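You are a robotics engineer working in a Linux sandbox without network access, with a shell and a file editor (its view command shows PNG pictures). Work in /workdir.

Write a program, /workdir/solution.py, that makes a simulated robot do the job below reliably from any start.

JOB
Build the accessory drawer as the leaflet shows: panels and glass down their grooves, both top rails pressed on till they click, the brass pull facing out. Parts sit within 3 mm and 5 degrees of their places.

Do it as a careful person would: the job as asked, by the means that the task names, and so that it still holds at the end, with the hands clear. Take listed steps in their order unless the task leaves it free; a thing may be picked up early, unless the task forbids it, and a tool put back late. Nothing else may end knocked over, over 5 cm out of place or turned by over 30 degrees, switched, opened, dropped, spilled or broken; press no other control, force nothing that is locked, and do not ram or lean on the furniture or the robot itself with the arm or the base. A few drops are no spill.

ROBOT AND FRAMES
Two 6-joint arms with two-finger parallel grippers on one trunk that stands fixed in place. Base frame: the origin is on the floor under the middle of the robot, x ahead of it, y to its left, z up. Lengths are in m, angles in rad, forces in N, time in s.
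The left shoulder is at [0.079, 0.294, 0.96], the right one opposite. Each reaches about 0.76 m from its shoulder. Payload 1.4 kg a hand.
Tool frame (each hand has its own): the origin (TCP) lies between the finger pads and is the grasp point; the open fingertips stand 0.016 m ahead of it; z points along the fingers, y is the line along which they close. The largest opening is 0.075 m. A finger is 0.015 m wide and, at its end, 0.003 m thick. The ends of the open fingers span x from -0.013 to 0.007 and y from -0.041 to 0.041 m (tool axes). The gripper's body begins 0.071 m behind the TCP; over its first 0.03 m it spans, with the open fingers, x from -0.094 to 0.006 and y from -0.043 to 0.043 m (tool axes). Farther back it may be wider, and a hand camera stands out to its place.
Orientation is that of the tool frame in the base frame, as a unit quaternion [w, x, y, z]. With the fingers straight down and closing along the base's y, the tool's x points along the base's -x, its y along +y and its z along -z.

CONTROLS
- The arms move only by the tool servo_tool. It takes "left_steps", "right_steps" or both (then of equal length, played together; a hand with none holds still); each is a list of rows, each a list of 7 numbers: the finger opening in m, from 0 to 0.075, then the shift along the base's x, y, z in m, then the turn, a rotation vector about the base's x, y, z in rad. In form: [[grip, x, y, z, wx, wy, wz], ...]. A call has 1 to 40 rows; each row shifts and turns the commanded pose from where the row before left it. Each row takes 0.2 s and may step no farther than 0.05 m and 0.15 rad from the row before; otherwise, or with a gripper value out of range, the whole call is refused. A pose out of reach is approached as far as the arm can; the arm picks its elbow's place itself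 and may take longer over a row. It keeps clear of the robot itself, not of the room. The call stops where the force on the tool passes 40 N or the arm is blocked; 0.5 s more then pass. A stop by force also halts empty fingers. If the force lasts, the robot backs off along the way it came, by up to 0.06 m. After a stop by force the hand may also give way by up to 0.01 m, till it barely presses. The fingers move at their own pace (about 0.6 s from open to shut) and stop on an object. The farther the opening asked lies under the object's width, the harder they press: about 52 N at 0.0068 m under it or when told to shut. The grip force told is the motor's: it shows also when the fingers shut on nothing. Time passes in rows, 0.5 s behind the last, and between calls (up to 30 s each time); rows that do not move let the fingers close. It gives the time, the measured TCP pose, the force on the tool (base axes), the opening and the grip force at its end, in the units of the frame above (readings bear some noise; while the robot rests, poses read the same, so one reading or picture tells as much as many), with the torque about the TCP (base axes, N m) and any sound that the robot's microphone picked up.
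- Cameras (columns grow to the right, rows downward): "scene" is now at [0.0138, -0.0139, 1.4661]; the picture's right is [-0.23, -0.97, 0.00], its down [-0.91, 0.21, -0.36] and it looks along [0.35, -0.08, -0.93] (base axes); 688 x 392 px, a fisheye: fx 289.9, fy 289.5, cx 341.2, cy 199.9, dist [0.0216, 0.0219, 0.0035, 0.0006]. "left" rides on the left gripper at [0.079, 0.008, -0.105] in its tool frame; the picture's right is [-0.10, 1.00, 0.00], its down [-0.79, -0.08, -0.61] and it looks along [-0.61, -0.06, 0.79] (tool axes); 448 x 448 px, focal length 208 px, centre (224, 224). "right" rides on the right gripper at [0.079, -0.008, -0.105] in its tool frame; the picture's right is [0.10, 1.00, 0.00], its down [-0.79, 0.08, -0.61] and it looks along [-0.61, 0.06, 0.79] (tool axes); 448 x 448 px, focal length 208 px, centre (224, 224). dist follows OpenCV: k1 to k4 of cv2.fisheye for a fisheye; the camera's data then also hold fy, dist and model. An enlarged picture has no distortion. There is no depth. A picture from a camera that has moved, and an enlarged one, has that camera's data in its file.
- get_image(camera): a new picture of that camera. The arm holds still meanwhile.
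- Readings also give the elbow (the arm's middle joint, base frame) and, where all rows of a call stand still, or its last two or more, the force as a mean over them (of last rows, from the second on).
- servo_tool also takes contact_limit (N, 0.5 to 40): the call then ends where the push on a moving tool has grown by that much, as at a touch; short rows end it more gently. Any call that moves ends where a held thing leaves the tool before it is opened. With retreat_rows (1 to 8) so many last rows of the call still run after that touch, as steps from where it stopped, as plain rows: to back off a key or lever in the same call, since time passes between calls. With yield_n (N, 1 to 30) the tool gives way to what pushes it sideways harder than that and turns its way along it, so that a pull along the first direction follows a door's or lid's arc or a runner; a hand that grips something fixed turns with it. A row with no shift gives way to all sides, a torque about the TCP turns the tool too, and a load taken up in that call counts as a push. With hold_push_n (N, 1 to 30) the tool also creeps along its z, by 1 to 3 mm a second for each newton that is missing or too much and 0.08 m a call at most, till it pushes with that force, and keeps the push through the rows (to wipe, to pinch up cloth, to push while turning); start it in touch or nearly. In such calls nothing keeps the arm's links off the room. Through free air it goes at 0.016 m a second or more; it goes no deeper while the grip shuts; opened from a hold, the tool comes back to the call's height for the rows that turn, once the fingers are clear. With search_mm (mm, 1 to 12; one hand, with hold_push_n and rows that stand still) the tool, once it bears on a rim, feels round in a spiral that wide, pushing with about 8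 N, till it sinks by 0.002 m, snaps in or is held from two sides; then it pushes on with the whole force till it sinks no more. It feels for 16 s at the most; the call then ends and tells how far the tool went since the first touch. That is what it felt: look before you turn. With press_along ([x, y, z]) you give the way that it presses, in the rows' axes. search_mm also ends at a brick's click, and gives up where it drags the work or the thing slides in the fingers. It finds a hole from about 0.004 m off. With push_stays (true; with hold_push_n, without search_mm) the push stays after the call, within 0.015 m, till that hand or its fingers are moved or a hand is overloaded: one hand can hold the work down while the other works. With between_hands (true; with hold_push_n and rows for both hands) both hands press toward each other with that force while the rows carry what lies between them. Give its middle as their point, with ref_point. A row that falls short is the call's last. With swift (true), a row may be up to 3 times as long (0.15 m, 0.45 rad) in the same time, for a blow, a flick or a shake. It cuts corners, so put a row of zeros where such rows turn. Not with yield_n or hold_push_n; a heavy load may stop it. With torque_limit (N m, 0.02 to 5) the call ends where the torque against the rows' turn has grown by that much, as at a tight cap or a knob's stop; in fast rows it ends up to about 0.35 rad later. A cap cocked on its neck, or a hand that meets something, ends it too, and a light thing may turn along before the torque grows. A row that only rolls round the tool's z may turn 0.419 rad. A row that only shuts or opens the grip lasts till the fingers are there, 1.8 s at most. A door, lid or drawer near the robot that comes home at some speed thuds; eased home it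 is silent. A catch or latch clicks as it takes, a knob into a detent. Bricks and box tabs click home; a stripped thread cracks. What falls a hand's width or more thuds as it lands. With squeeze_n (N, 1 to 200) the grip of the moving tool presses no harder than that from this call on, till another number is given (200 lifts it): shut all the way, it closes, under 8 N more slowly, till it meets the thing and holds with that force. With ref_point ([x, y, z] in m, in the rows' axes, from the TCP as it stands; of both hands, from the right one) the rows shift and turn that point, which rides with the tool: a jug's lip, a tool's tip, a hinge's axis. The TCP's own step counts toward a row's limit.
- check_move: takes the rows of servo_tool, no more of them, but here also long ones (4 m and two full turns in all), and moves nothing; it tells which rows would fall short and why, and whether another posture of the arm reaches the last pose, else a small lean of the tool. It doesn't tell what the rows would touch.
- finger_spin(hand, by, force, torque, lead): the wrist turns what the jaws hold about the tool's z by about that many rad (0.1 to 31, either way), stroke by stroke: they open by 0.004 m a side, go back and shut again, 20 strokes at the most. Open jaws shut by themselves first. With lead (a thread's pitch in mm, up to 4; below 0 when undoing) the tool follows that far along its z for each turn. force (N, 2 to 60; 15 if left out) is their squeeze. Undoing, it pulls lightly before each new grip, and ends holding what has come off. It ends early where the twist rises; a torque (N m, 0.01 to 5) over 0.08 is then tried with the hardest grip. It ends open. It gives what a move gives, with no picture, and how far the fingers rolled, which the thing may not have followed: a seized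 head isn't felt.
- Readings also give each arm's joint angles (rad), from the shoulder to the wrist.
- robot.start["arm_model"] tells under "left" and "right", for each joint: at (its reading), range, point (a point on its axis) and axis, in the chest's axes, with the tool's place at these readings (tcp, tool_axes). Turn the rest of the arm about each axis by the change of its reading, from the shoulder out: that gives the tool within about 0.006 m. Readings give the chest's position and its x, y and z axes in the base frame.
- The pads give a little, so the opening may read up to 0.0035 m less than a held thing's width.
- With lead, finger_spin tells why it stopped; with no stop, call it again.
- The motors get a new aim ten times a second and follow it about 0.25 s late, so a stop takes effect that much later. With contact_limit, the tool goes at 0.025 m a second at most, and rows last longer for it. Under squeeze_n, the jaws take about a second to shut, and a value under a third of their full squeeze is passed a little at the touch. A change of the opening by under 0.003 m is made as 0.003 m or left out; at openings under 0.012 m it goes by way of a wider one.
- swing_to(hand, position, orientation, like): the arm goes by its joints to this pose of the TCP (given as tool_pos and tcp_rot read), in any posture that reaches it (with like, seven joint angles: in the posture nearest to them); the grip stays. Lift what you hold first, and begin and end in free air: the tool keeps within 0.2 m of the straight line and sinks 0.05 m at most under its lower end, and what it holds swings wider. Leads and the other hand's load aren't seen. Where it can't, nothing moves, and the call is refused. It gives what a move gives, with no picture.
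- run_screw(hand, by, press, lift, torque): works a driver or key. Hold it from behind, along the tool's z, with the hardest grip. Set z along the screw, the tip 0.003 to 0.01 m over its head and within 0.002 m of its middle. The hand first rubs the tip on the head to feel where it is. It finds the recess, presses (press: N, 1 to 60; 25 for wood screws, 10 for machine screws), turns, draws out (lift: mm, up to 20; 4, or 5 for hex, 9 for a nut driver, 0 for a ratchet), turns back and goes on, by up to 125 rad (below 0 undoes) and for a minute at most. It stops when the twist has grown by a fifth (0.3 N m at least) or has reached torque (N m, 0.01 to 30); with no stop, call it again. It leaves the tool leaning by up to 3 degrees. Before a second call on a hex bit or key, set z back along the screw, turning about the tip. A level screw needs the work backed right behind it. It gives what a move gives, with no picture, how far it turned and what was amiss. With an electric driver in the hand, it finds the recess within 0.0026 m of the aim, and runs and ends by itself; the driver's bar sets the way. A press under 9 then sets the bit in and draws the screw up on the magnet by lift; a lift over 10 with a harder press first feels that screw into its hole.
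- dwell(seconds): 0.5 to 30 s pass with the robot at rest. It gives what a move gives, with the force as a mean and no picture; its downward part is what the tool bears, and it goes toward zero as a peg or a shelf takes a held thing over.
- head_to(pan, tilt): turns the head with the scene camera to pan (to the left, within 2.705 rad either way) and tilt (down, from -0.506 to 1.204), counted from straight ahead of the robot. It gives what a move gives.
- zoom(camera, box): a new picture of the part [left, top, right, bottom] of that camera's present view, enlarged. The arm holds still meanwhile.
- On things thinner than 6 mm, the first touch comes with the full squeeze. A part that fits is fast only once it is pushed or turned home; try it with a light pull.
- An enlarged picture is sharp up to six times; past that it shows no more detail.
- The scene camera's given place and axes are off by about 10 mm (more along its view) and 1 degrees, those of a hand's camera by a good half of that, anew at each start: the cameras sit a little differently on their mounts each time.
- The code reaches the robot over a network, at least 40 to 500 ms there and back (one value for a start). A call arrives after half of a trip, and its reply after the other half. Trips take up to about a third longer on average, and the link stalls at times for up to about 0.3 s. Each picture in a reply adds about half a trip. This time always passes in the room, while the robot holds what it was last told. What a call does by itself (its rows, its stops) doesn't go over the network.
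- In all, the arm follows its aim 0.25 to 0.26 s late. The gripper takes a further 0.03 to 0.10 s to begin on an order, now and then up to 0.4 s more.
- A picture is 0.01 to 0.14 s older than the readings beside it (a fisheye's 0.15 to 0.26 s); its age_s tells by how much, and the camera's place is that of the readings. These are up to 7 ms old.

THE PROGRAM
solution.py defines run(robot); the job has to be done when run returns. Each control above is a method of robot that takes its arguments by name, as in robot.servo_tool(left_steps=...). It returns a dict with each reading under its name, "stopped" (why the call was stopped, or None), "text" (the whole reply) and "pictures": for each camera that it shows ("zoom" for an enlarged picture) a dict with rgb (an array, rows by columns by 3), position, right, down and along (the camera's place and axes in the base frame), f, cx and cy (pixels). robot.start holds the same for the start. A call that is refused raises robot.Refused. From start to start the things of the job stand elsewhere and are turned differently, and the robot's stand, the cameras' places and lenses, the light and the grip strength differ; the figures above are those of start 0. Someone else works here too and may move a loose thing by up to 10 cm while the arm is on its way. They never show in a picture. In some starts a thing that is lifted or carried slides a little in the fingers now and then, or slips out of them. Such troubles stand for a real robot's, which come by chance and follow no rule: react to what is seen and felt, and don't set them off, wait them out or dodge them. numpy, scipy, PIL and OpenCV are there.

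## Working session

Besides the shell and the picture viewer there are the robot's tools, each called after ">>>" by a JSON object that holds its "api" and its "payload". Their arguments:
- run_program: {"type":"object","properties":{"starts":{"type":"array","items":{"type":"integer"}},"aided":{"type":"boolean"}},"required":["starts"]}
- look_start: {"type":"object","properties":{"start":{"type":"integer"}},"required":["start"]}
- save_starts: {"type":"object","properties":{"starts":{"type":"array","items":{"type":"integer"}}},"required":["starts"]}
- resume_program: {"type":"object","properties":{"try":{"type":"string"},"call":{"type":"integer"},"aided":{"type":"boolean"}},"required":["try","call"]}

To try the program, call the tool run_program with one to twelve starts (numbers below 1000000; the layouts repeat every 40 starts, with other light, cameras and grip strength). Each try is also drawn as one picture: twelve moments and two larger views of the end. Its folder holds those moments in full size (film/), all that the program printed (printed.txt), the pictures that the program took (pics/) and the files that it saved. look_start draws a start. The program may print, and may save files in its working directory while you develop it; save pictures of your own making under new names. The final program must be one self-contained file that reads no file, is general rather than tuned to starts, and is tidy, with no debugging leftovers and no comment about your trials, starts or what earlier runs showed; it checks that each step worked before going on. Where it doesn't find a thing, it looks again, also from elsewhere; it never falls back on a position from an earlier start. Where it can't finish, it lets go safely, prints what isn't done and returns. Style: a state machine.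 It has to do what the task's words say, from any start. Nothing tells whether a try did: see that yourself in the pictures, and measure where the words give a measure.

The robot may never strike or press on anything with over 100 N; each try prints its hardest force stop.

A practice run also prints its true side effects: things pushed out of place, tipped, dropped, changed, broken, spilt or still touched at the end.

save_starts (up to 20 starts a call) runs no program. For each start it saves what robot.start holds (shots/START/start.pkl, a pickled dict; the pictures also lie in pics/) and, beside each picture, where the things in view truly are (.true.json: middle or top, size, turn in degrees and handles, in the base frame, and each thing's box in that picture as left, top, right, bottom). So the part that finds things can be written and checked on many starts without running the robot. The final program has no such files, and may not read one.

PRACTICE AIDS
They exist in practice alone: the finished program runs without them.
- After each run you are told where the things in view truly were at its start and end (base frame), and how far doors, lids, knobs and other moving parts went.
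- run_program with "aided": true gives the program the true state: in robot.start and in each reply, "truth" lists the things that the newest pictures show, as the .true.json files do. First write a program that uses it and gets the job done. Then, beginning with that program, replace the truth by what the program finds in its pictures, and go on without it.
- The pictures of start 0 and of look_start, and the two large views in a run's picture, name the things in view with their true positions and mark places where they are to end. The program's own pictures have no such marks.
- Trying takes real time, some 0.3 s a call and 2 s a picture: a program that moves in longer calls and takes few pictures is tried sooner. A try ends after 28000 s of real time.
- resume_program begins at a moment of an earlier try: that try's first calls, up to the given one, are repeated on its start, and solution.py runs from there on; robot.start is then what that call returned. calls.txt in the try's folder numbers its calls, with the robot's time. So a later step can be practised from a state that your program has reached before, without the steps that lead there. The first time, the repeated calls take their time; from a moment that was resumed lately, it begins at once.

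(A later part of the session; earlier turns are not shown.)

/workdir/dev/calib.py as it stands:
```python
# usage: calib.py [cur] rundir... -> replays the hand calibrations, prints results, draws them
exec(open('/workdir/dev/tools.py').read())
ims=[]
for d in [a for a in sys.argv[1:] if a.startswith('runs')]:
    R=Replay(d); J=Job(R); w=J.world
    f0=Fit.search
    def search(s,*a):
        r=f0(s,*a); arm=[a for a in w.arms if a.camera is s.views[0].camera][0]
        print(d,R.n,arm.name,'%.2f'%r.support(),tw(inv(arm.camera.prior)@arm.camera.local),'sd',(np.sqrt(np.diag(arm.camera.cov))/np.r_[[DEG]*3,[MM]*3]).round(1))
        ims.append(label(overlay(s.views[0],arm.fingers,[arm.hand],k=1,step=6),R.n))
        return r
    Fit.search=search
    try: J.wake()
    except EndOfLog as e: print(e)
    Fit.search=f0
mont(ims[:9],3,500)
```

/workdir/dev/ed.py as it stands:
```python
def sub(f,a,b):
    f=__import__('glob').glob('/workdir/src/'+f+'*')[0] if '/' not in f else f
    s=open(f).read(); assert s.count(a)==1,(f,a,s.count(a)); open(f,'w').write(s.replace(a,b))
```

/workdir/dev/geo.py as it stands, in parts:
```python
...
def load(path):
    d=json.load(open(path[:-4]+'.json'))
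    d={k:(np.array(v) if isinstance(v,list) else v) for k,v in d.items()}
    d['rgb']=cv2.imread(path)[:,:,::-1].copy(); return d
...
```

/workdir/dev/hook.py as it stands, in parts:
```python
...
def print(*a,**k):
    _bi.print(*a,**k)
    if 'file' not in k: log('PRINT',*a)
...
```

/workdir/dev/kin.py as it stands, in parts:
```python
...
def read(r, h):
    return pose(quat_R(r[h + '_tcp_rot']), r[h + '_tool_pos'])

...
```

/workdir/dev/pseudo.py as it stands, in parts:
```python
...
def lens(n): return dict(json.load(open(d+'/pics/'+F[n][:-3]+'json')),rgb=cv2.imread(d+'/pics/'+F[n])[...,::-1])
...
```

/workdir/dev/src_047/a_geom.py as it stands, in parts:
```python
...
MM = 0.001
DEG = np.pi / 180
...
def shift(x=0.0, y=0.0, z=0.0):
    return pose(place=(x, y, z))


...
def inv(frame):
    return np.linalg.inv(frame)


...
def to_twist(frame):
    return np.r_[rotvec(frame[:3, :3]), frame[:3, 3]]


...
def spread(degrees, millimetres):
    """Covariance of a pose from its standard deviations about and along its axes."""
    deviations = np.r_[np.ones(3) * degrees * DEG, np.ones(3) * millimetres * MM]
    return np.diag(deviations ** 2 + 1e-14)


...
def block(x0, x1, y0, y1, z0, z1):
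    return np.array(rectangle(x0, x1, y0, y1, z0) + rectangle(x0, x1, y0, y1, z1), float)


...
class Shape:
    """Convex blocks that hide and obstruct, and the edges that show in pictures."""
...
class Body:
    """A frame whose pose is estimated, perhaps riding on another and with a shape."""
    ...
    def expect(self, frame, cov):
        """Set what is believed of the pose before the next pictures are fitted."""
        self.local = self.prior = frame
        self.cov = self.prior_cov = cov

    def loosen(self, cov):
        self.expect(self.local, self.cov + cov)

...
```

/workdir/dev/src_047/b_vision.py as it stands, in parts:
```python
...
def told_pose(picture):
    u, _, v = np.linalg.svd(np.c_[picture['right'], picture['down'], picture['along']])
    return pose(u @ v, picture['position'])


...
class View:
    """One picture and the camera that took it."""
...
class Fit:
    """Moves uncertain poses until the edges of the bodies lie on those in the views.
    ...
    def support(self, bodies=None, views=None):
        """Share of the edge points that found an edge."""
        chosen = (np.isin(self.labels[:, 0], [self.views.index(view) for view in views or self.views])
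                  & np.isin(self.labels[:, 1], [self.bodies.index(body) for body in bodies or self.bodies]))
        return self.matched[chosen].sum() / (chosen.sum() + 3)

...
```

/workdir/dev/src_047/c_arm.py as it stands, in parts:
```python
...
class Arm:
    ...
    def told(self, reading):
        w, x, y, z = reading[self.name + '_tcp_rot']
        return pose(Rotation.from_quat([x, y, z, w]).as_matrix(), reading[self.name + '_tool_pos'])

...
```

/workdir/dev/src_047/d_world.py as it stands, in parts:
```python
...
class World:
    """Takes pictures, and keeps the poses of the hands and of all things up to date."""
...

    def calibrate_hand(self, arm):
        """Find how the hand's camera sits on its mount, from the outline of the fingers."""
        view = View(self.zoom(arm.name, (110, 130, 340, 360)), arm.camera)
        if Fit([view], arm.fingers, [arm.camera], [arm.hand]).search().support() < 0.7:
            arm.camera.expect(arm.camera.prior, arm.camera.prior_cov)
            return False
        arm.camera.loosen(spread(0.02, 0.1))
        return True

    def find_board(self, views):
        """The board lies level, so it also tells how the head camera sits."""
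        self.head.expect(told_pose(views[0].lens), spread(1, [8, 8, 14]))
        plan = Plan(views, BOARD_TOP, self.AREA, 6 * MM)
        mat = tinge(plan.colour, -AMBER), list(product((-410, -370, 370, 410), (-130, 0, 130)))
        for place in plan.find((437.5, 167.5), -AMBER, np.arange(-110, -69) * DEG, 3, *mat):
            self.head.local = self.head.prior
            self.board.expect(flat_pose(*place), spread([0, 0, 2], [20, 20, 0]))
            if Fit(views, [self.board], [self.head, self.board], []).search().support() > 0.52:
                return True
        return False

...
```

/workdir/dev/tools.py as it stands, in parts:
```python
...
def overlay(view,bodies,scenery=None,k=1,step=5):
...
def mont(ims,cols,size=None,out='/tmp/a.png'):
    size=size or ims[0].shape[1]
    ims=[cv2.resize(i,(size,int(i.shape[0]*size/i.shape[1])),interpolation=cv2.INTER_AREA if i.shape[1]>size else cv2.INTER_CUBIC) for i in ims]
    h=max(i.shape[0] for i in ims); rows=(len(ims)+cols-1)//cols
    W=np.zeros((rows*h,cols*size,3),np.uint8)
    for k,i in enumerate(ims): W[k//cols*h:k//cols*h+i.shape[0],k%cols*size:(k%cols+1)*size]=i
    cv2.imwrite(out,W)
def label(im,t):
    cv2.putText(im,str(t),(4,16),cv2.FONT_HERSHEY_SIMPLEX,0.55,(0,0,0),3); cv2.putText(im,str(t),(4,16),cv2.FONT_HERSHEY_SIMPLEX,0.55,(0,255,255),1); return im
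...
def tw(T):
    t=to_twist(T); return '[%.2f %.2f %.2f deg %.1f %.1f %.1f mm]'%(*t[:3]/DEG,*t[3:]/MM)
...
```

View /tmp/a.png

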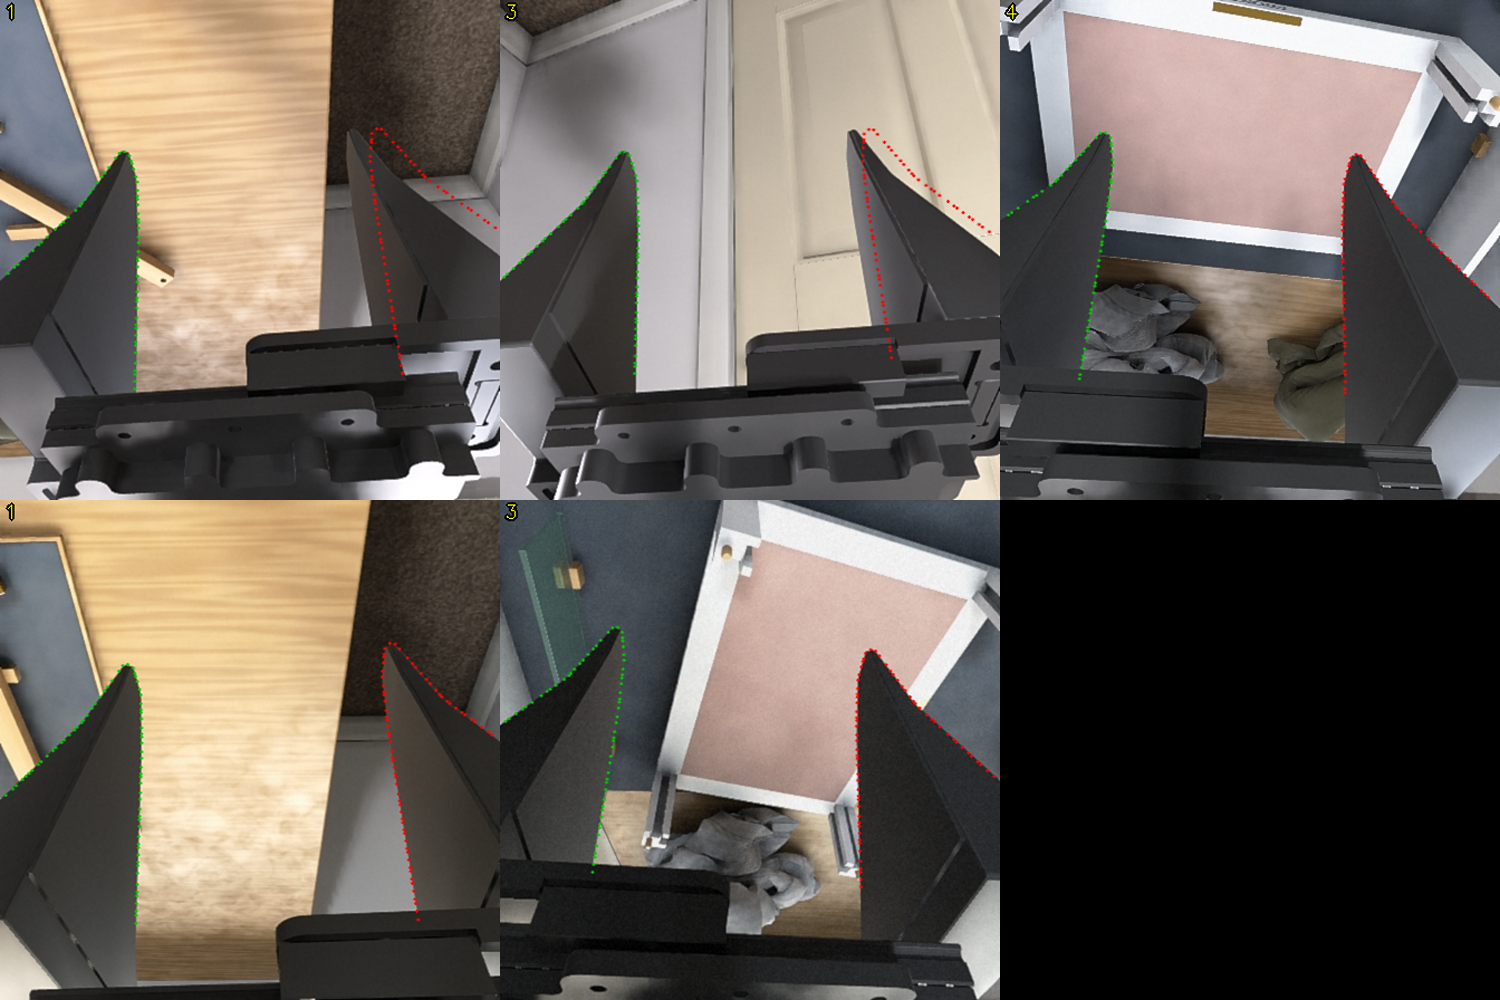

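```bash
cd /workdir && grep -n "^class Fit" src/b_vision.py && sed -n "$(grep -n '^class Fit' src/b_vision.py | cut -d: -f1),$(grep -n '^class Plan' src/b_vision.py | cut -d: -f1)p" src/b_vision.py; sed -n 1,40p src/c_arm.py; ls shots | wc -l; ls shots/5 shots/5/pics
```

```text
139:class Fit:
class Fit:
    """Moves uncertain poses until the edges of the bodies lie on those in the views.

    A guess is a change of all unknown poses, counted in their standard deviations.
    """
    TRUST = 0.15

    def __init__(self, views, bodies, unknowns, scenery):
        self.views, self.bodies, self.unknowns, self.scenery = views, bodies, unknowns, scenery
        self.roots = [np.linalg.cholesky(u.prior_cov) for u in unknowns]
        self.size = 6 * len(unknowns)
        self.random = np.random.default_rng(0)
        self.labels = np.zeros((0, 2), int)
        self.matched = np.zeros(0)

    @property
    def moved(self):
        return np.concatenate([np.linalg.solve(root, to_twist(inv(u.prior) @ u.local))
                               for u, root in zip(self.unknowns, self.roots)])

    def move(self, guess):
        for unknown, root, own in zip(self.unknowns, self.roots, guess.reshape(-1, 6)):
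            unknown.local = unknown.prior @ from_twist(root @ own)

    def support(self, bodies=None, views=None):
        """Share of the edge points that found an edge."""
        chosen = (np.isin(self.labels[:, 0], [self.views.index(view) for view in views or self.views])
                  & np.isin(self.labels[:, 1], [self.bodies.index(body) for body in bodies or self.bodies]))
        return self.matched[chosen].sum() / (chosen.sum() + 3)

    def merit(self):
        return self.support() - 0.001 * (self.moved ** 2).sum()

    def refine(self, *widths):
        for width in (*widths, 0.0, 0.0):
            self.improve(width)
        return self

    def search(self, enough=0.9):
        """Settle on the nearest good fit; if it leaves much unexplained, try farther ones."""
        merit, best = self.refine(1.0, 0.25).merit(), self.moved
        if merit > enough:
            return self
        self.move(np.zeros(self.size))
        for width in (1.0, 0.5, 0.5):
            before = merit
            for guess in self.leaps(width):
                self.move(guess)
                if self.refine(0.25, 0.08).merit() > merit:
                    merit, best = self.merit(), self.moved
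            self.move(best)
            if merit > enough or (width < 1 and merit < before + 0.02):
                break
        return self.refine()

    def slope(self, view, body, points, directions):
        """How far the points go along these directions in the picture for each part of a guess."""
        frame = view.camera.world
        local = apply(inv(frame), points)
        zoom = view.lens['f'] / local[:, 2]
        rate = np.c_[directions, -(directions * local[:, :2]).sum(1) / local[:, 2]] * zoom[:, None] @ frame[:3, :3].T
        columns = []
        for unknown, root in zip(self.unknowns, self.roots):
            sign = body.rides_on(unknown) * 1.0 - view.camera.rides_on(unknown)
            pull = rate @ unknown.world[:3, :3]
            columns.append(sign * np.c_[np.cross(apply(inv(unknown.world), points), pull), pull] @ root)
        return np.hstack(columns), np.hypot(0.7, 0.2 * MM * zoom)

    def gather(self, step, most, columns_of):
        """For all edge points: their slope across the edge, their slack, and the given columns."""
        found = {}
        for (v, view), (b, body) in product(enumerate(self.views), enumerate(self.bodies)):
            points, pixels, normals = view.edge_points(body, self.scenery, step, most)
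            if len(points):
                slope, slack = self.slope(view, body, points, normals)
                found[v, b] = (slope, slack, *columns_of(view, body, points, pixels, normals, norm(slope), slack))
        self.labels = np.repeat(list(found), [len(rows[0]) for rows in found.values()], 0).reshape(-1, 2)
        self.matched = np.zeros(len(self.labels))
        return [np.concatenate(column).astype(np.float32) for column in zip(*found.values())]

    def scatter(self, count):
        return self.random.normal(size=(count, self.size)) * self.random.uniform(0.4, 1.5, (count, 1))

    def pulled(self, guesses, slope, grip, miss):
        """The guesses after one step toward edges that hold each point with `grip` and lie `miss` away."""
        exact = slope.astype(float)
        products = (exact[:, :, None] * exact[:, None]).reshape(len(slope), -1)
        stiffness = self.TRUST * (grip @ products).reshape(-1, self.size, self.size) + np.eye(self.size)
        force = self.TRUST * (grip * miss) @ exact - guesses
        return guesses + np.linalg.solve(stiffness, force[..., None])[..., 0], stiffness

    def best_of(self, guesses, scores, count):
        return guesses[np.argsort((guesses ** 2).sum(1) - 4 * self.TRUST * scores)[:count]]

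    def improve(self, width):
        """Look for edges across the model's edges, `width` standard deviations wide, and move onto them."""
        def columns_of(view, body, points, pixels, normals, sway, slack):
            return view.edges_near(body, pixels, normals, np.minimum(3 * width * sway + 4 * slack, 150), 6 if width else 2)

        columns = self.gather(*((7, 150) if width else (4, 400)), columns_of)
        if not columns:
            return
        slope, slack, offset, weight = columns
        offset, weight = offset.T[:, None].copy(), weight.T[:, None].copy()
        start = self.moved

        def closeness(guesses, blur, rows=slice(None)):
            scale = np.hypot(slack[rows], np.float32(blur * width) * norm(slope[rows]))
            miss = offset[..., rows] - (guesses - start).astype(np.float32) @ slope[rows].T
            return 1 / (1 + (miss / scale) ** 2), miss, scale

        def scores(guesses, blur, stride=1):
            rows = slice(None, None, stride)
            return (weight[..., rows] * closeness(guesses, blur, rows)[0]).max(0).sum(1) * stride

        guesses = start[None]
        if width:
            tries = start + width * self.scatter(3000)
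            guesses = np.vstack([guesses, self.best_of(tries, scores(tries, 0.15, len(slope) // 200 + 1), 60)])
        for blur, count in ((0.2, 61), (0.15, 61), (0.1, 40), (0.07, 24), (0.05, 16), (0.03, 12), (0.02, 8), (0.01, 1)):
            close, miss, scale = closeness(guesses, blur)
            grip = weight * (close / scale) ** 2 + 1e-12
            guesses, stiffness = self.pulled(guesses, slope, grip.sum(0), (grip * miss).sum(0) / grip.sum(0))
            guesses = self.best_of(guesses, scores(guesses, blur), count)
        self.matched = ((abs(closeness(guesses, 0)[1]) < 1.6 * slack) & (weight > 0.15)).any(0)[0]
        self.move(guesses[0])
        cov = inv(stiffness[0])
        for k, (unknown, root) in enumerate(zip(self.unknowns, self.roots)):
            unknown.cov = root @ cov[6 * k:6 * k + 6, 6 * k:6 * k + 6] @ root.T

    def leaps(self, width):
        """A few unlike guesses, from all that the doubts allow, that bring the model near edges of its own direction."""
        def columns_of(view, body, points, pixels, normals, sway, slack):
            ways = [self.slope(view, body, points, np.tile(axis, (len(points), 1)))[0] for axis in np.eye(2)]
            return pixels, normals, np.stack(ways, 1)

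        start = self.moved
        columns = self.gather(9, 110 // len(self.views), columns_of)
        if not columns:
            return []
        slope, slack, pixels, normals, ways = columns
        facing = np.round(np.arctan2(normals[:, 1], normals[:, 0]) * 8 / np.pi).astype(int) % 8
        shares = [self.labels[:, 0] == v for v in range(len(self.views))]
        pixels, normals = pixels @ np.complex64([1, 1j]), normals @ np.complex64([1, -1j])
        ways = ways.reshape(-1, self.size).T

        def closeness(guesses, blur):
            spots = pixels + ((guesses - start).astype(np.float32) @ ways).view(np.complex64)
            gaps = np.hstack([view.to_edge(spots[:, own], facing[own]) for view, own in zip(self.views, shares)])
            scale = np.hypot(1.5 * slack, np.float32(blur * width) * norm(slope))
            return 1 / (1 + (gaps.real ** 2 + gaps.imag ** 2) / scale ** 2), gaps, scale

        def best(guesses, blur, count):
            scores = np.concatenate([closeness(some, blur)[0].sum(1) for some in np.array_split(guesses, 8)])
            return self.best_of(guesses, 4 * scores, count)

        def unlike(guesses, count):
            shifts, kept = guesses @ (slope / slack[:, None]).T, []
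            while len(guesses) and len(kept) < count:
                kept.append(guesses[0])
                far = ((shifts - shifts[0]) ** 2).mean(1) > 9
                guesses, shifts = guesses[far], shifts[far]
            return np.array(kept)

        leaders, tries = start[None], start + width * self.scatter(6000)
        for _ in range(3):
            guesses = best(tries, 0.15, 200)
            for blur in (0.3, 0.2, 0.2, 0.15, 0.1, 0.1, 0.05):
                close, gaps, scale = closeness(guesses, blur)
                guesses = self.pulled(guesses, slope, 4 * (close / scale) ** 2, (gaps * normals).real)[0]
            leaders = unlike(best(np.vstack([leaders, guesses]), 0.0, None), 10)
            tries = np.repeat(leaders, 200, 0) + 0.5 * width * self.scatter(200 * len(leaders))
        return leaders[:3]


class Plan:
# ---------------------------------------------------------------- arms

class Arm:
    """Kinematics of one arm, and how its true pose differs from its readings."""
    JOINTS = [0, 1, 3, 4, 5, 6]
    STIFFNESS = np.array([80, 80, 80, 10, 10, 10])
    DRIFT = spread(0.7, 2.0)

    def __init__(self, name, start):
        self.name = name
        self.side = 1 if name == 'left' else -1
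        self.measure_links(start['arm_model'][name], np.array(start['chest position']))
        self.hand = Body(palm_shape())
        self.fingers = [Body(finger_shape(s), self.hand) for s in (1, -1)]
        self.lens = start['pictures'][name]
        self.camera = Body(Shape([block(-12, 12, -12, 12, -26, -2)], coarse=12), self.hand)
        self.camera.expect(inv(self.told(start)) @ told_pose(self.lens), spread(0.5, [4, 4, 8]))
        sizes = zip(self.lengths / MM, (45, 38, 40), (45, 38, 90))
        self.links = [Body(Shape([block(-back, half, -half, half, -30, length + 35)], coarse=40))
                      for length, half, back in sizes]
        self.bodies = [self.hand, self.camera] + self.fingers + self.links
        self.error = np.zeros(24)
        self.error_cov = np.diag(np.r_[(np.array([0.5, 0.6, 0.6, 1.5, 1.5, 2.0]) * DEG) ** 2,
                                       np.diag(spread([0.2, 0.2, 0.8], [7, 7, 1.5])), np.diag(spread(1.5, 3)), np.diag(self.DRIFT)])
        self.angles = self.solve(self.told(start))
        self.load = None
        self.grip = WIDEST
        self.update(start)
        self.aim = self.tool

    def measure_links(self, model, chest):
        points, axes = np.array(model['point']) + chest, np.array(model['axis'])
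        tool = pose(np.array(model['tool_axes']).T, model['tcp'] + chest)
        wrist = points[6] + axes[6] * ((points[5] - points[6]) @ axes[6])
        self.base = np.r_[points[0, :2], points[1, 2]]
        self.shoulder = norm(points[1, :2] - points[0, :2])
        self.lengths = norm(np.diff([points[1], points[3], points[4], wrist], axis=0))
        self.wrist = apply(inv(tool), wrist[None])[0]
        angles = self.solve(tool)
        signs = np.sign((axes[self.JOINTS] * self.jacobian(angles)[:3].T).sum(1))
40
shots/5:
pics
start.pkl

shots/5/pics:
000_left.json
000_left.png
000_left.true.json
000_right.json
000_right.png
000_right.true.json
000_scene.json
000_scene.png
000_scene.true.json
```

>>> {"api": "save_starts", "payload": {"starts": [177,300,301,302,303,304,305,306,307,308,309,310,311,312,313,314,315,316,317,318]}}

```text
shots/177: start.pkl, pics/000_scene.true.json, pics/000_right.true.json, pics/000_left.true.json
shots/300: start.pkl, pics/000_scene.true.json, pics/000_right.true.json, pics/000_left.true.json
shots/301: start.pkl, pics/000_scene.true.json, pics/000_right.true.json, pics/000_left.true.json
shots/302: start.pkl, pics/000_scene.true.json, pics/000_right.true.json, pics/000_left.true.json
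shots/303: start.pkl, pics/000_scene.true.json, pics/000_right.true.json, pics/000_left.true.json
shots/304: start.pkl, pics/000_scene.true.json, pics/000_right.true.json, pics/000_left.true.json
shots/305: start.pkl, pics/000_scene.true.json, pics/000_right.true.json, pics/000_left.true.json
shots/306: start.pkl, pics/000_scene.true.json, pics/000_right.true.json, pics/000_left.true.json
shots/307: start.pkl, pics/000_scene.true.json, pics/000_right.true.json, pics/000_left.true.json
shots/308: start.pkl, pics/000_scene.true.json, pics/000_right.true.json, pics/000_left.true.json
shots/309: start.pkl, pics/000_scene.true.json, pics/000_right.true.json, pics/000_left.true.json
shots/310: start.pkl, pics/000_scene.true.json, pics/000_right.true.json, pics/000_left.true.json
shots/311: start.pkl, pics/000_scene.true.json, pics/000_right.true.json, pics/000_left.true.json
shots/312: start.pkl, pics/000_scene.true.json, pics/000_right.true.json, pics/000_left.true.json
shots/313: start.pkl, pics/000_scene.true.json, pics/000_right.true.json, pics/000_left.true.json
shots/314: start.pkl, pics/000_scene.true.json, pics/000_right.true.json, pics/000_left.true.json
shots/315: start.pkl, pics/000_scene.true.json, pics/000_right.true.json, pics/000_left.true.json
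shots/316: start.pkl, pics/000_scene.true.json, pics/000_right.true.json, pics/000_left.true.json
shots/317: start.pkl, pics/000_scene.true.json, pics/000_right.true.json, pics/000_left.true.json
shots/318: start.pkl, pics/000_scene.true.json, pics/000_right.true.json, pics/000_left.true.json
```

```bash
cd /workdir && sed -n 1,138p src/b_vision.py | grep -n "class View" -A40 | head -60; grep -n "def expect" -B12 -A16 src/a_geom.py; sed -n 115,160p src/c_arm.py
```

```text
42:class View:
43-    """One picture and the camera that took it."""
44-
45-    def __init__(self, picture, camera):
46-        self.lens = picture
47-        self.camera = camera
48-        self.image = cv2.GaussianBlur(np.asarray(picture['rgb'], np.float32), (0, 0), 0.8)
49-        self.size = np.array(self.image.shape[1::-1])
50-        self.slopes = [cv2.Scharr(self.image, -1, dx, 1 - dx) / 32 for dx in (1, 0)]
51-        lit = self.image[::3, ::3].max(2) < 250
52-        self.grain = 0.5 + 2 * np.median(np.r_[norm(self.slopes[0][::3, ::3])[lit], 0.5])
53-
54-    def project(self, points):
55-        local = apply(inv(self.camera.world), points)
56-        return to_pixels(self.lens, local), local[..., 2]
57-
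58-    def frames(self, pixels, depth):
59-        return (depth > 0.03) & (pixels > 3).all(-1) & (pixels < self.size - 4).all(-1)
60-
61-    def blocks_in_sight(self, bodies):
62-        found = [np.zeros((0, 6, 4))]
63-        for body in bodies:
64-            pixels, depth = self.project(body.blocks)
65-            outside = (pixels < 0).all(1).any(1) | (pixels > self.size).all(1).any(1) | (depth < 0).all(1)
66-            found.append(body.planes[~outside])
67-        return np.concatenate(found)
68-
69-    def shows(self, points, bodies):
70-        """Which of the points are in the picture and not hidden by the bodies."""
71-        seen = self.frames(*self.project(points))
72-        seen[seen] = ~ray_hits(self.camera.world[:3, 3], points[seen], self.blocks_in_sight(bodies))
73-        return seen
74-
75-    def edge_points(self, body, scenery, step, most):
76-        """Visible points on a body's edges: place, pixel, normal in the picture."""
77-        frame = body.world
78-        points = apply(frame, body.shape.points)
79-        pixels, depth = self.project(points)
80-        along = self.project(points + body.shape.tangents @ frame[:3, :3].T * MM)[0] - pixels
81-        density = np.minimum(norm(along) / step, 1) * self.frames(pixels, depth)
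82-        keep = body.shape.rank < density * min(1, 2 * most / (density.sum() + 1))
289-    shape.hull = np.vstack([shape.hull, np.array(list(product(range(-100, 0, 16), range(-32, 33, 16), [-65]))) * MM])
290-    return shape
291-
292-
293-class Body:
294-    """A frame whose pose is estimated, perhaps riding on another and with a shape."""
295-
296-    def __init__(self, shape=None, parent=None, frame=np.eye(4)):
297-        self.shape = shape
298-        self.parent = parent
299-        self.expect(frame, spread(0, 0))
300-
301:    def expect(self, frame, cov):
302-        """Set what is believed of the pose before the next pictures are fitted."""
303-        self.local = self.prior = frame
304-        self.cov = self.prior_cov = cov
305-
306-    def loosen(self, cov):
307-        self.expect(self.local, self.cov + cov)
308-
309-    def attach(self, parent):
310-        frame = self.world if parent is None else inv(parent.world) @ self.world
311-        self.parent = parent
312-        self.expect(frame, self.cov)
313-
314-    def rides_on(self, other):
315-        return self is other or (self.parent is not None and self.parent.rides_on(other))
316-
317-    @property
    def error_map(self, tool):
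        """How joint, base, tool and passing errors displace the tool, in its own axes."""
        return np.hstack([twist_map(pose(tool[:3, :3])) @ self.jacobian(self.solve(tool)),
                          twist_map(shift(-0.4, 0, -BOARD_TOP) @ tool), np.eye(6), np.eye(6)])

    def correction(self, tool):
        return from_twist(self.error_map(tool) @ self.error)

    def reading_for(self, tool):
        """The reading at which the hand truly is at this pose."""
        return tool @ inv(self.correction(tool @ inv(self.correction(tool))))

    def update(self, reading):
        self.tool = self.told(reading)
        self.opening = reading[self.name + '_opening']
        before, self.angles = self.angles, self.solve(self.tool)
        kept = np.r_[np.ones(18), np.full(6, np.exp(-norm(self.angles - before) / 0.5))]
        self.error = self.error * kept
        self.error_cov = self.error_cov * np.outer(kept, kept)
        self.error_cov[18:, 18:] += self.DRIFT * (1.001 - kept[-1] ** 2)
        for finger, s in zip(self.fingers, (1, -1)):
            finger.local = shift(y=s * self.opening / 2)
        for link, frame in zip(self.links, self.joint_frames(self.angles)[1:]):
            link.local = frame
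        self.predict()

    def predict(self):
        effect = self.error_map(self.tool)
        self.hand.expect(self.tool @ self.correction(self.tool), effect @ self.error_cov @ effect.T)

    def loosen(self, cov):
        self.error_cov[18:, 18:] += cov
        self.predict()

    def learn(self):
        """Take the hand's fitted pose into the error model."""
        hand, effect = self.hand, self.error_map(self.tool)
        self.error_cov[18:, 18:] += hand.prior_cov - effect @ self.error_cov @ effect.T
        gain = self.error_cov @ effect.T @ inv(hand.prior_cov)
        self.error = self.error + gain @ (to_twist(inv(self.tool) @ hand.local) - to_twist(self.correction(self.tool)))
        self.error_cov = self.error_cov + gain @ (hand.cov - hand.prior_cov) @ gain.T
        self.error_cov = (self.error_cov + self.error_cov.T) / 2
        self.loosen(0.02 * self.DRIFT)

    def hull(self, opening):
        """Points on the gripper, in the tool's frame."""
```

```bash
cd /workdir && export OMP_NUM_THREADS=1 && cat > /tmp/e.py <<'EOF'
exec(open('dev/ed.py').read())
old = open('src/d_world.py').read()
a = old.index("    def calibrate_hand(self")
b = old.index("    def find_board(self")
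new = '''    def calibrate_hand(self, arm):
        """Find how the hand's camera sits on its mount, from the outline of the fingers; returns whether both showed."""
        camera = arm.camera
        view = View(self.zoom(arm.name, (110, 130, 340, 360)), camera)
        for along in (0, -15, 15, -30, 30):
            camera.expect(arm.mount @ shift(z=along * MM), arm.MOUNT_DOUBT)
            fit = Fit([view], arm.fingers, [camera], [arm.hand]).search()
            if min(fit.support([finger]) for finger in arm.fingers) > 0.65:
                camera.loosen(spread(0.02, 0.1))
                return True
        camera.expect(arm.mount, arm.MOUNT_DOUBT)
        return False

'''
open('src/d_world.py','w').write(old[:a]+new+old[b:])
sub('c_', "    DRIFT = spread(0.7, 2.0)\n", "    DRIFT = spread(0.7, 2.0)\n    MOUNT_DOUBT = spread(0.5, [4, 4, 8])\n")
sub('c_', """        self.camera = Body(Shape([block(-12, 12, -12, 12, -26, -2)], coarse=12), self.hand)
        self.camera.expect(inv(self.told(start)) @ told_pose(self.lens), spread(0.5, [4, 4, 8]))
""", """        self.mount = inv(self.told(start)) @ told_pose(self.lens)
        self.camera = Body(Shape([block(-12, 12, -12, 12, -26, -2)], coarse=12), self.hand, self.mount)
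""")
EOF
python3 /tmp/e.py; cat > dev/calibs.py <<'EOF'
# hand calibration on saved starts (zoom emulated from the start picture)
exec(open('/workdir/dev/tools.py').read())
class Fake:
    def __init__(s,st): s.start=st
    def zoom(s,camera,box):
        p=dict(s.start['pictures'][camera]); l,t,r,b=box; k=3
        p['rgb']=cv2.resize(np.asarray(p['rgb'])[t:b,l:r],None,fx=k,fy=k,interpolation=cv2.INTER_CUBIC)
        p['f']*=k; p['cx']=(p['cx']-l+.5)*k-.5; p['cy']=(p['cy']-t+.5)*k-.5
        return {'pictures':{'zoom':p}}
f0=Fit.search; tries=[]
def search(s,*a):
    r=f0(s,*a); tries.append('%02.0f/%02.0f'%tuple(100*r.support([f]) for f in s.bodies)); return r
Fit.search=search
res=[]
for s in [int(a) for a in sys.argv[1:]] or sorted(map(int,os.listdir('shots'))):
    w=World(Fake(pickle.load(open('shots/%d/start.pkl'%s,'rb'))))
    for a in w.arms:
        tries.clear(); ok=w.calibrate_hand(a); t=to_twist(inv(a.mount)@a.camera.local); res.append(t)
        if len(tries)>1 or min(int(v) for v in tries[0].split('/'))<80 or abs(t[5])>0.014: print(s,a.name,ok,tries,tw(inv(a.mount)@a.camera.local),flush=True)
res=np.array(res)/np.r_[[DEG]*3,[MM]*3]; print(len(res),'mean',res.mean(0),'sd',res.std(0),'max',abs(res).max(0))
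EOF
python3 dev/calibs.py; python3 dev/calib.py runs/047_start177
```

```text
0 right True ['71/93'] [-0.34 -0.13 -0.28 deg -3.4 -1.4 -0.0 mm]
3 right True ['78/78'] [-0.20 0.18 0.20 deg -0.7 -4.0 4.9 mm]
9 right True ['69/74'] [0.32 0.20 0.07 deg -0.4 -3.4 -2.9 mm]
10 left True ['79/73'] [0.39 -0.18 -0.18 deg 0.9 -4.0 -3.0 mm]
13 right True ['79/70'] [0.19 -0.02 -0.00 deg -2.9 -2.7 2.7 mm]
16 right True ['84/94'] [-0.04 0.03 -0.26 deg 0.4 1.3 14.0 mm]
18 left True ['75/91'] [-0.06 -0.06 0.26 deg -1.9 -3.5 1.7 mm]
24 left True ['68/88'] [0.18 0.28 0.44 deg 2.9 1.0 5.4 mm]
27 left False ['65/94', '62/94', '65/94', '62/94', '65/94'] [-0.00 0.00 0.00 deg -0.0 -0.0 0.0 mm]
29 left True ['90/76'] [0.04 -0.10 -0.24 deg 2.1 -3.8 7.1 mm]
31 left True ['79/60', '76/68'] [-0.00 0.04 -0.04 deg 3.7 -6.1 9.6 mm]
33 left True ['74/76'] [-0.08 0.12 0.38 deg 5.5 -3.6 1.3 mm]
33 right True ['84/75'] [-0.36 0.00 -0.38 deg -4.6 0.6 -4.6 mm]
35 left True ['71/83'] [0.25 0.10 0.06 deg 4.2 -1.2 -0.3 mm]
37 right True ['91/79'] [-0.18 0.06 -0.06 deg 4.3 -3.6 -0.8 mm]
38 right True ['76/84'] [0.04 -0.11 -0.60 deg -0.4 4.8 11.1 mm]
39 right True ['70/89'] [0.15 -0.01 -0.19 deg -1.5 -6.5 6.2 mm]
177 left False ['00/00', '00/00', '61/87', '18/54', '20/68'] [-0.00 -0.00 0.00 deg 0.0 0.0 0.0 mm]
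300 left True ['93/90'] [-0.10 -0.15 0.18 deg -2.1 -1.7 18.7 mm]
300 right False ['00/00', '00/00', '72/49', '00/00', '73/09'] [-0.00 -0.00 0.00 deg 0.0 -0.0 0.0 mm]
304 left True ['76/90'] [-0.28 0.07 0.07 deg 3.5 2.6 7.2 mm]
305 left True ['89/87'] [0.01 0.02 0.11 deg -0.5 1.2 15.1 mm]
305 right True ['96/94'] [0.32 0.23 -0.20 deg 4.8 7.0 -15.5 mm]
306 left True ['76/90'] [-0.42 0.14 0.16 deg 2.7 7.9 14.2 mm]
307 left True ['78/89'] [0.10 0.05 0.21 deg 1.2 -1.4 -2.4 mm]
307 right True ['87/97'] [0.01 0.00 -0.37 deg 1.3 0.3 23.0 mm]
309 right True ['96/78'] [-0.24 0.10 0.14 deg -0.7 1.4 -4.0 mm]
312 left True ['88/79'] [-0.11 0.22 0.07 deg 4.4 1.7 11.1 mm]
314 right True ['84/78'] [0.07 0.19 0.41 deg -2.5 -5.2 2.4 mm]
315 right True ['70/89'] [-0.19 -0.12 0.18 deg -3.1 7.1 21.1 mm]
317 left True ['78/75'] [0.27 0.13 0.49 deg 0.4 -1.9 7.8 mm]
318 right True ['78/80'] [-0.05 -0.04 0.00 deg -4.9 -2.4 -3.4 mm]
120 mean [ 0.061  0.037  0.046  0.373 -0.538  0.812] sd [0.224 0.151 0.28  2.867 3.447 6.896] max [ 0.665  0.421  0.728  8.239  8.939 23.014]
runs/047_start177 1 left 0.58 [-0.01 0.03 0.18 deg -0.3 3.4 0.6 mm] sd [0.4 0.4 0.3 1.2 1.  0.9]
runs/047_start177 1 left 0.00 [-0.16 0.22 0.37 deg 2.9 5.0 0.9 mm] sd [0.4 0.4 0.3 1.2 0.8 0.7]
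runs/047_start177 1 left 0.57 [-0.02 0.01 0.06 deg -0.4 3.1 -13.8 mm] sd [0.4 0.4 0.3 1.2 1.  0.9]
runs/047_start177 1 left 0.31 [-0.02 0.37 0.12 deg 6.6 0.0 -2.2 mm] sd [0.5 0.5 0.4 1.4 1.5 1.1]
runs/047_start177 1 left 0.52 [-0.10 -0.06 0.24 deg -4.1 1.3 -12.7 mm] sd [0.4 0.5 0.3 1.1 0.9 0.7]
runs/047_start177 3 left 0.63 [-0.12 0.08 0.20 deg 0.8 3.7 -3.9 mm] sd [0.4 0.4 0.3 1.2 0.9 0.7]
runs/047_start177 3 left 0.63 [-0.17 0.14 0.29 deg 1.8 4.2 6.3 mm] sd [0.4 0.4 0.3 1.2 0.9 0.7]
runs/047_start177 3 left 0.63 [-0.06 0.06 0.22 deg -0.3 3.3 -14.6 mm] sd [0.4 0.4 0.3 1.2 0.9 0.7]
runs/047_start177 3 left 0.29 [0.04 0.01 0.17 deg -0.9 -0.1 -0.3 mm] sd [0.5 0.5 0.5 1.5 2.  4.4]
runs/047_start177 3 left 0.47 [-0.11 -0.01 0.27 deg -3.6 1.6 -15.0 mm] sd [0.4 0.5 0.3 1.1 0.9 0.9]
runs/047_start177 4 right 0.91 [-0.05 0.20 -0.14 deg 5.0 3.0 -0.2 mm] sd [0.3 0.4 0.2 1.1 0.7 0.4]
```

```bash
cd /workdir && export OMP_NUM_THREADS=1 && sed -n 277,291p src/a_geom.py && cat > /tmp/t.py <<'EOF'
exec(open('/workdir/dev/tools.py').read())
exec(open('/workdir/dev/calibs.py').read().split("f0=Fit")[0].split("read())\n",1)[1])
ims=[]
for s,k in ((177,0),(300,1),(27,0)):
    w=World(Fake(pickle.load(open('shots/%d/start.pkl'%s,'rb')))); a=w.arms[k]; print(a.mount[:3,3]/MM, a.lens['f'], a.opening)
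    v=View(w.zoom(a.name,(110,130,340,360)),a.camera)
    for sc in ([a.hand],[]):
      for al in (0,-15,-30,15):
        a.camera.expect(a.mount@shift(z=al*MM),a.MOUNT_DOUBT)
        f=Fit([v],a.fingers,[a.camera],sc).search()
        print(s,len(sc),al,[round(f.support([g]),2) for g in a.fingers],len(f.matched),tw(inv(a.mount)@a.camera.local),(a.camera.local[:3,3]/MM).round(0))
        if al==-15: ims.append(label(overlay(v,a.fingers,sc or a.fingers,step=6),s))
mont(ims,3,500)
EOF
python3 /tmp/t.py
```

```text
def finger_shape(side):
    levels = [(15.8, -5, 2.6), (4, -16, 4.7), (-11.3, -25.8, 7.45), (-41, -45, 19.8), (-55, -100, 25), (-70, -100, 25)]
    cuts = [rectangle(back, 6, 0, side * thick, z) for z, back, thick in levels]
    outline = [(6, side * thick, z) for z, _, thick in levels[3::-1]] + [(6, 0, 15.8)]
    outline += [(back, 0, z) for z, back, _ in levels[:4]]
    return Shape([np.array(a + b, float) for a, b in chain(cuts)], chain(outline), DARK, coarse=12)


def palm_shape():
    """The gripper's body, with points across its underside, between which no panel fits."""
    shape = Shape([block(-100, 7, -50, 50, -94, -65), block(-72, -16, -28, 28, -195, -94),
                   block(-16, 82, -14, 14, -128, -117)], coarse=20)
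    shape.hull = np.vstack([shape.hull, np.array(list(product(range(-100, 0, 16), range(-32, 33, 16), [-65]))) * MM])
    return shape

[  77.479    7.201 -103.877] 207.9 0.0749
177 1 0 [np.float64(0.0), np.float64(0.0)] 0 [-0.18 0.23 0.34 deg 3.0 4.8 -13.3 mm] [  81.   11. -117.]
177 1 -15 [np.float64(0.0), np.float64(0.0)] 0 [-0.15 0.26 0.45 deg 3.1 5.1 -14.0 mm] [  82.   11. -118.]
177 1 -30 [np.float64(0.18), np.float64(0.54)] 237 [-0.03 0.47 0.35 deg 6.7 -1.5 -32.0 mm] [  97.   16. -128.]
177 1 15 [np.float64(0.61), np.float64(0.87)] 256 [-0.19 0.22 0.24 deg 2.9 4.6 -12.8 mm] [  81.   11. -117.]
177 0 0 [np.float64(0.7), np.float64(0.87)] 277 [-0.15 0.24 0.46 deg 3.1 5.0 -13.9 mm] [  82.   11. -118.]
177 0 -15 [np.float64(0.72), np.float64(0.92)] 276 [-0.14 0.23 0.52 deg 3.2 5.2 -14.3 mm] [  82.   11. -118.]
177 0 -30 [np.float64(0.7), np.float64(0.92)] 276 [-0.14 0.23 0.54 deg 3.3 5.2 -14.4 mm] [  82.   11. -118.]
177 0 15 [np.float64(0.58), np.float64(0.81)] 276 [-0.20 0.21 0.28 deg 3.0 4.6 -12.9 mm] [  81.   11. -117.]
[  80.046   -7.465 -102.282] 207.9 0.075
300 1 0 [np.float64(0.0), np.float64(0.0)] 0 [-0.10 0.02 -0.06 deg 0.1 8.5 -13.2 mm] [  81.   -8. -118.]
300 1 -15 [np.float64(0.0), np.float64(0.0)] 0 [-0.22 -0.08 -0.14 deg 0.6 9.7 -13.4 mm] [  81.   -7. -119.]
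300 1 -30 [np.float64(0.0), np.float64(0.0)] 0 [-0.47 -0.14 -0.36 deg -0.2 9.5 -12.6 mm] [  80.   -8. -118.]
300 1 15 [np.float64(0.72), np.float64(0.49)] 259 [-0.15 0.04 0.18 deg 0.1 7.2 -4.6 mm] [  77.   -7. -110.]
300 0 0 [np.float64(0.87), np.float64(0.77)] 277 [-0.48 -0.15 -0.35 deg -0.1 9.3 -12.6 mm] [  80.   -8. -118.]
300 0 -15 [np.float64(0.87), np.float64(0.77)] 277 [-0.49 -0.15 -0.36 deg -0.1 9.3 -12.7 mm] [  80.   -8. -118.]
300 0 -30 [np.float64(0.89), np.float64(0.76)] 277 [-0.50 -0.15 -0.37 deg -0.1 9.3 -12.8 mm] [  80.   -8. -118.]
300 0 15 [np.float64(0.85), np.float64(0.78)] 277 [-0.47 -0.14 -0.35 deg -0.1 9.3 -12.5 mm] [  80.   -8. -118.]
[  79.966    7.423 -105.34 ] 207.9 0.0749
27 1 0 [np.float64(0.65), np.float64(0.94)] 272 [-0.24 -0.27 -0.10 deg -1.2 -2.9 -6.1 mm] [  86.    7. -108.]
27 1 -15 [np.float64(0.62), np.float64(0.94)] 272 [-0.24 -0.27 -0.11 deg -1.2 -2.9 -6.1 mm] [  86.    7. -108.]
27 1 -30 [np.float64(0.62), np.float64(0.94)] 272 [-0.23 -0.26 -0.11 deg -1.2 -2.9 -6.2 mm] [  86.    7. -108.]
27 1 15 [np.float64(0.65), np.float64(0.94)] 272 [-0.24 -0.28 -0.10 deg -1.2 -2.9 -6.1 mm] [  86.    7. -108.]
27 0 0 [np.float64(0.62), np.float64(0.93)] 278 [-0.24 -0.27 -0.10 deg -1.2 -2.9 -6.1 mm] [  86.    7. -108.]
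27 0 -15 [np.float64(0.6), np.float64(0.93)] 278 [-0.24 -0.27 -0.10 deg -1.2 -2.9 -6.1 mm] [  86.    7. -108.]
27 0 -30 [np.float64(0.6), np.float64(0.92)] 278 [-0.24 -0.26 -0.10 deg -1.2 -2.9 -6.2 mm] [  86.    7. -108.]
27 0 15 [np.float64(0.63), np.float64(0.92)] 278 [-0.25 -0.28 -0.10 deg -1.2 -3.0 -6.1 mm] [  86.    7. -108.]
```

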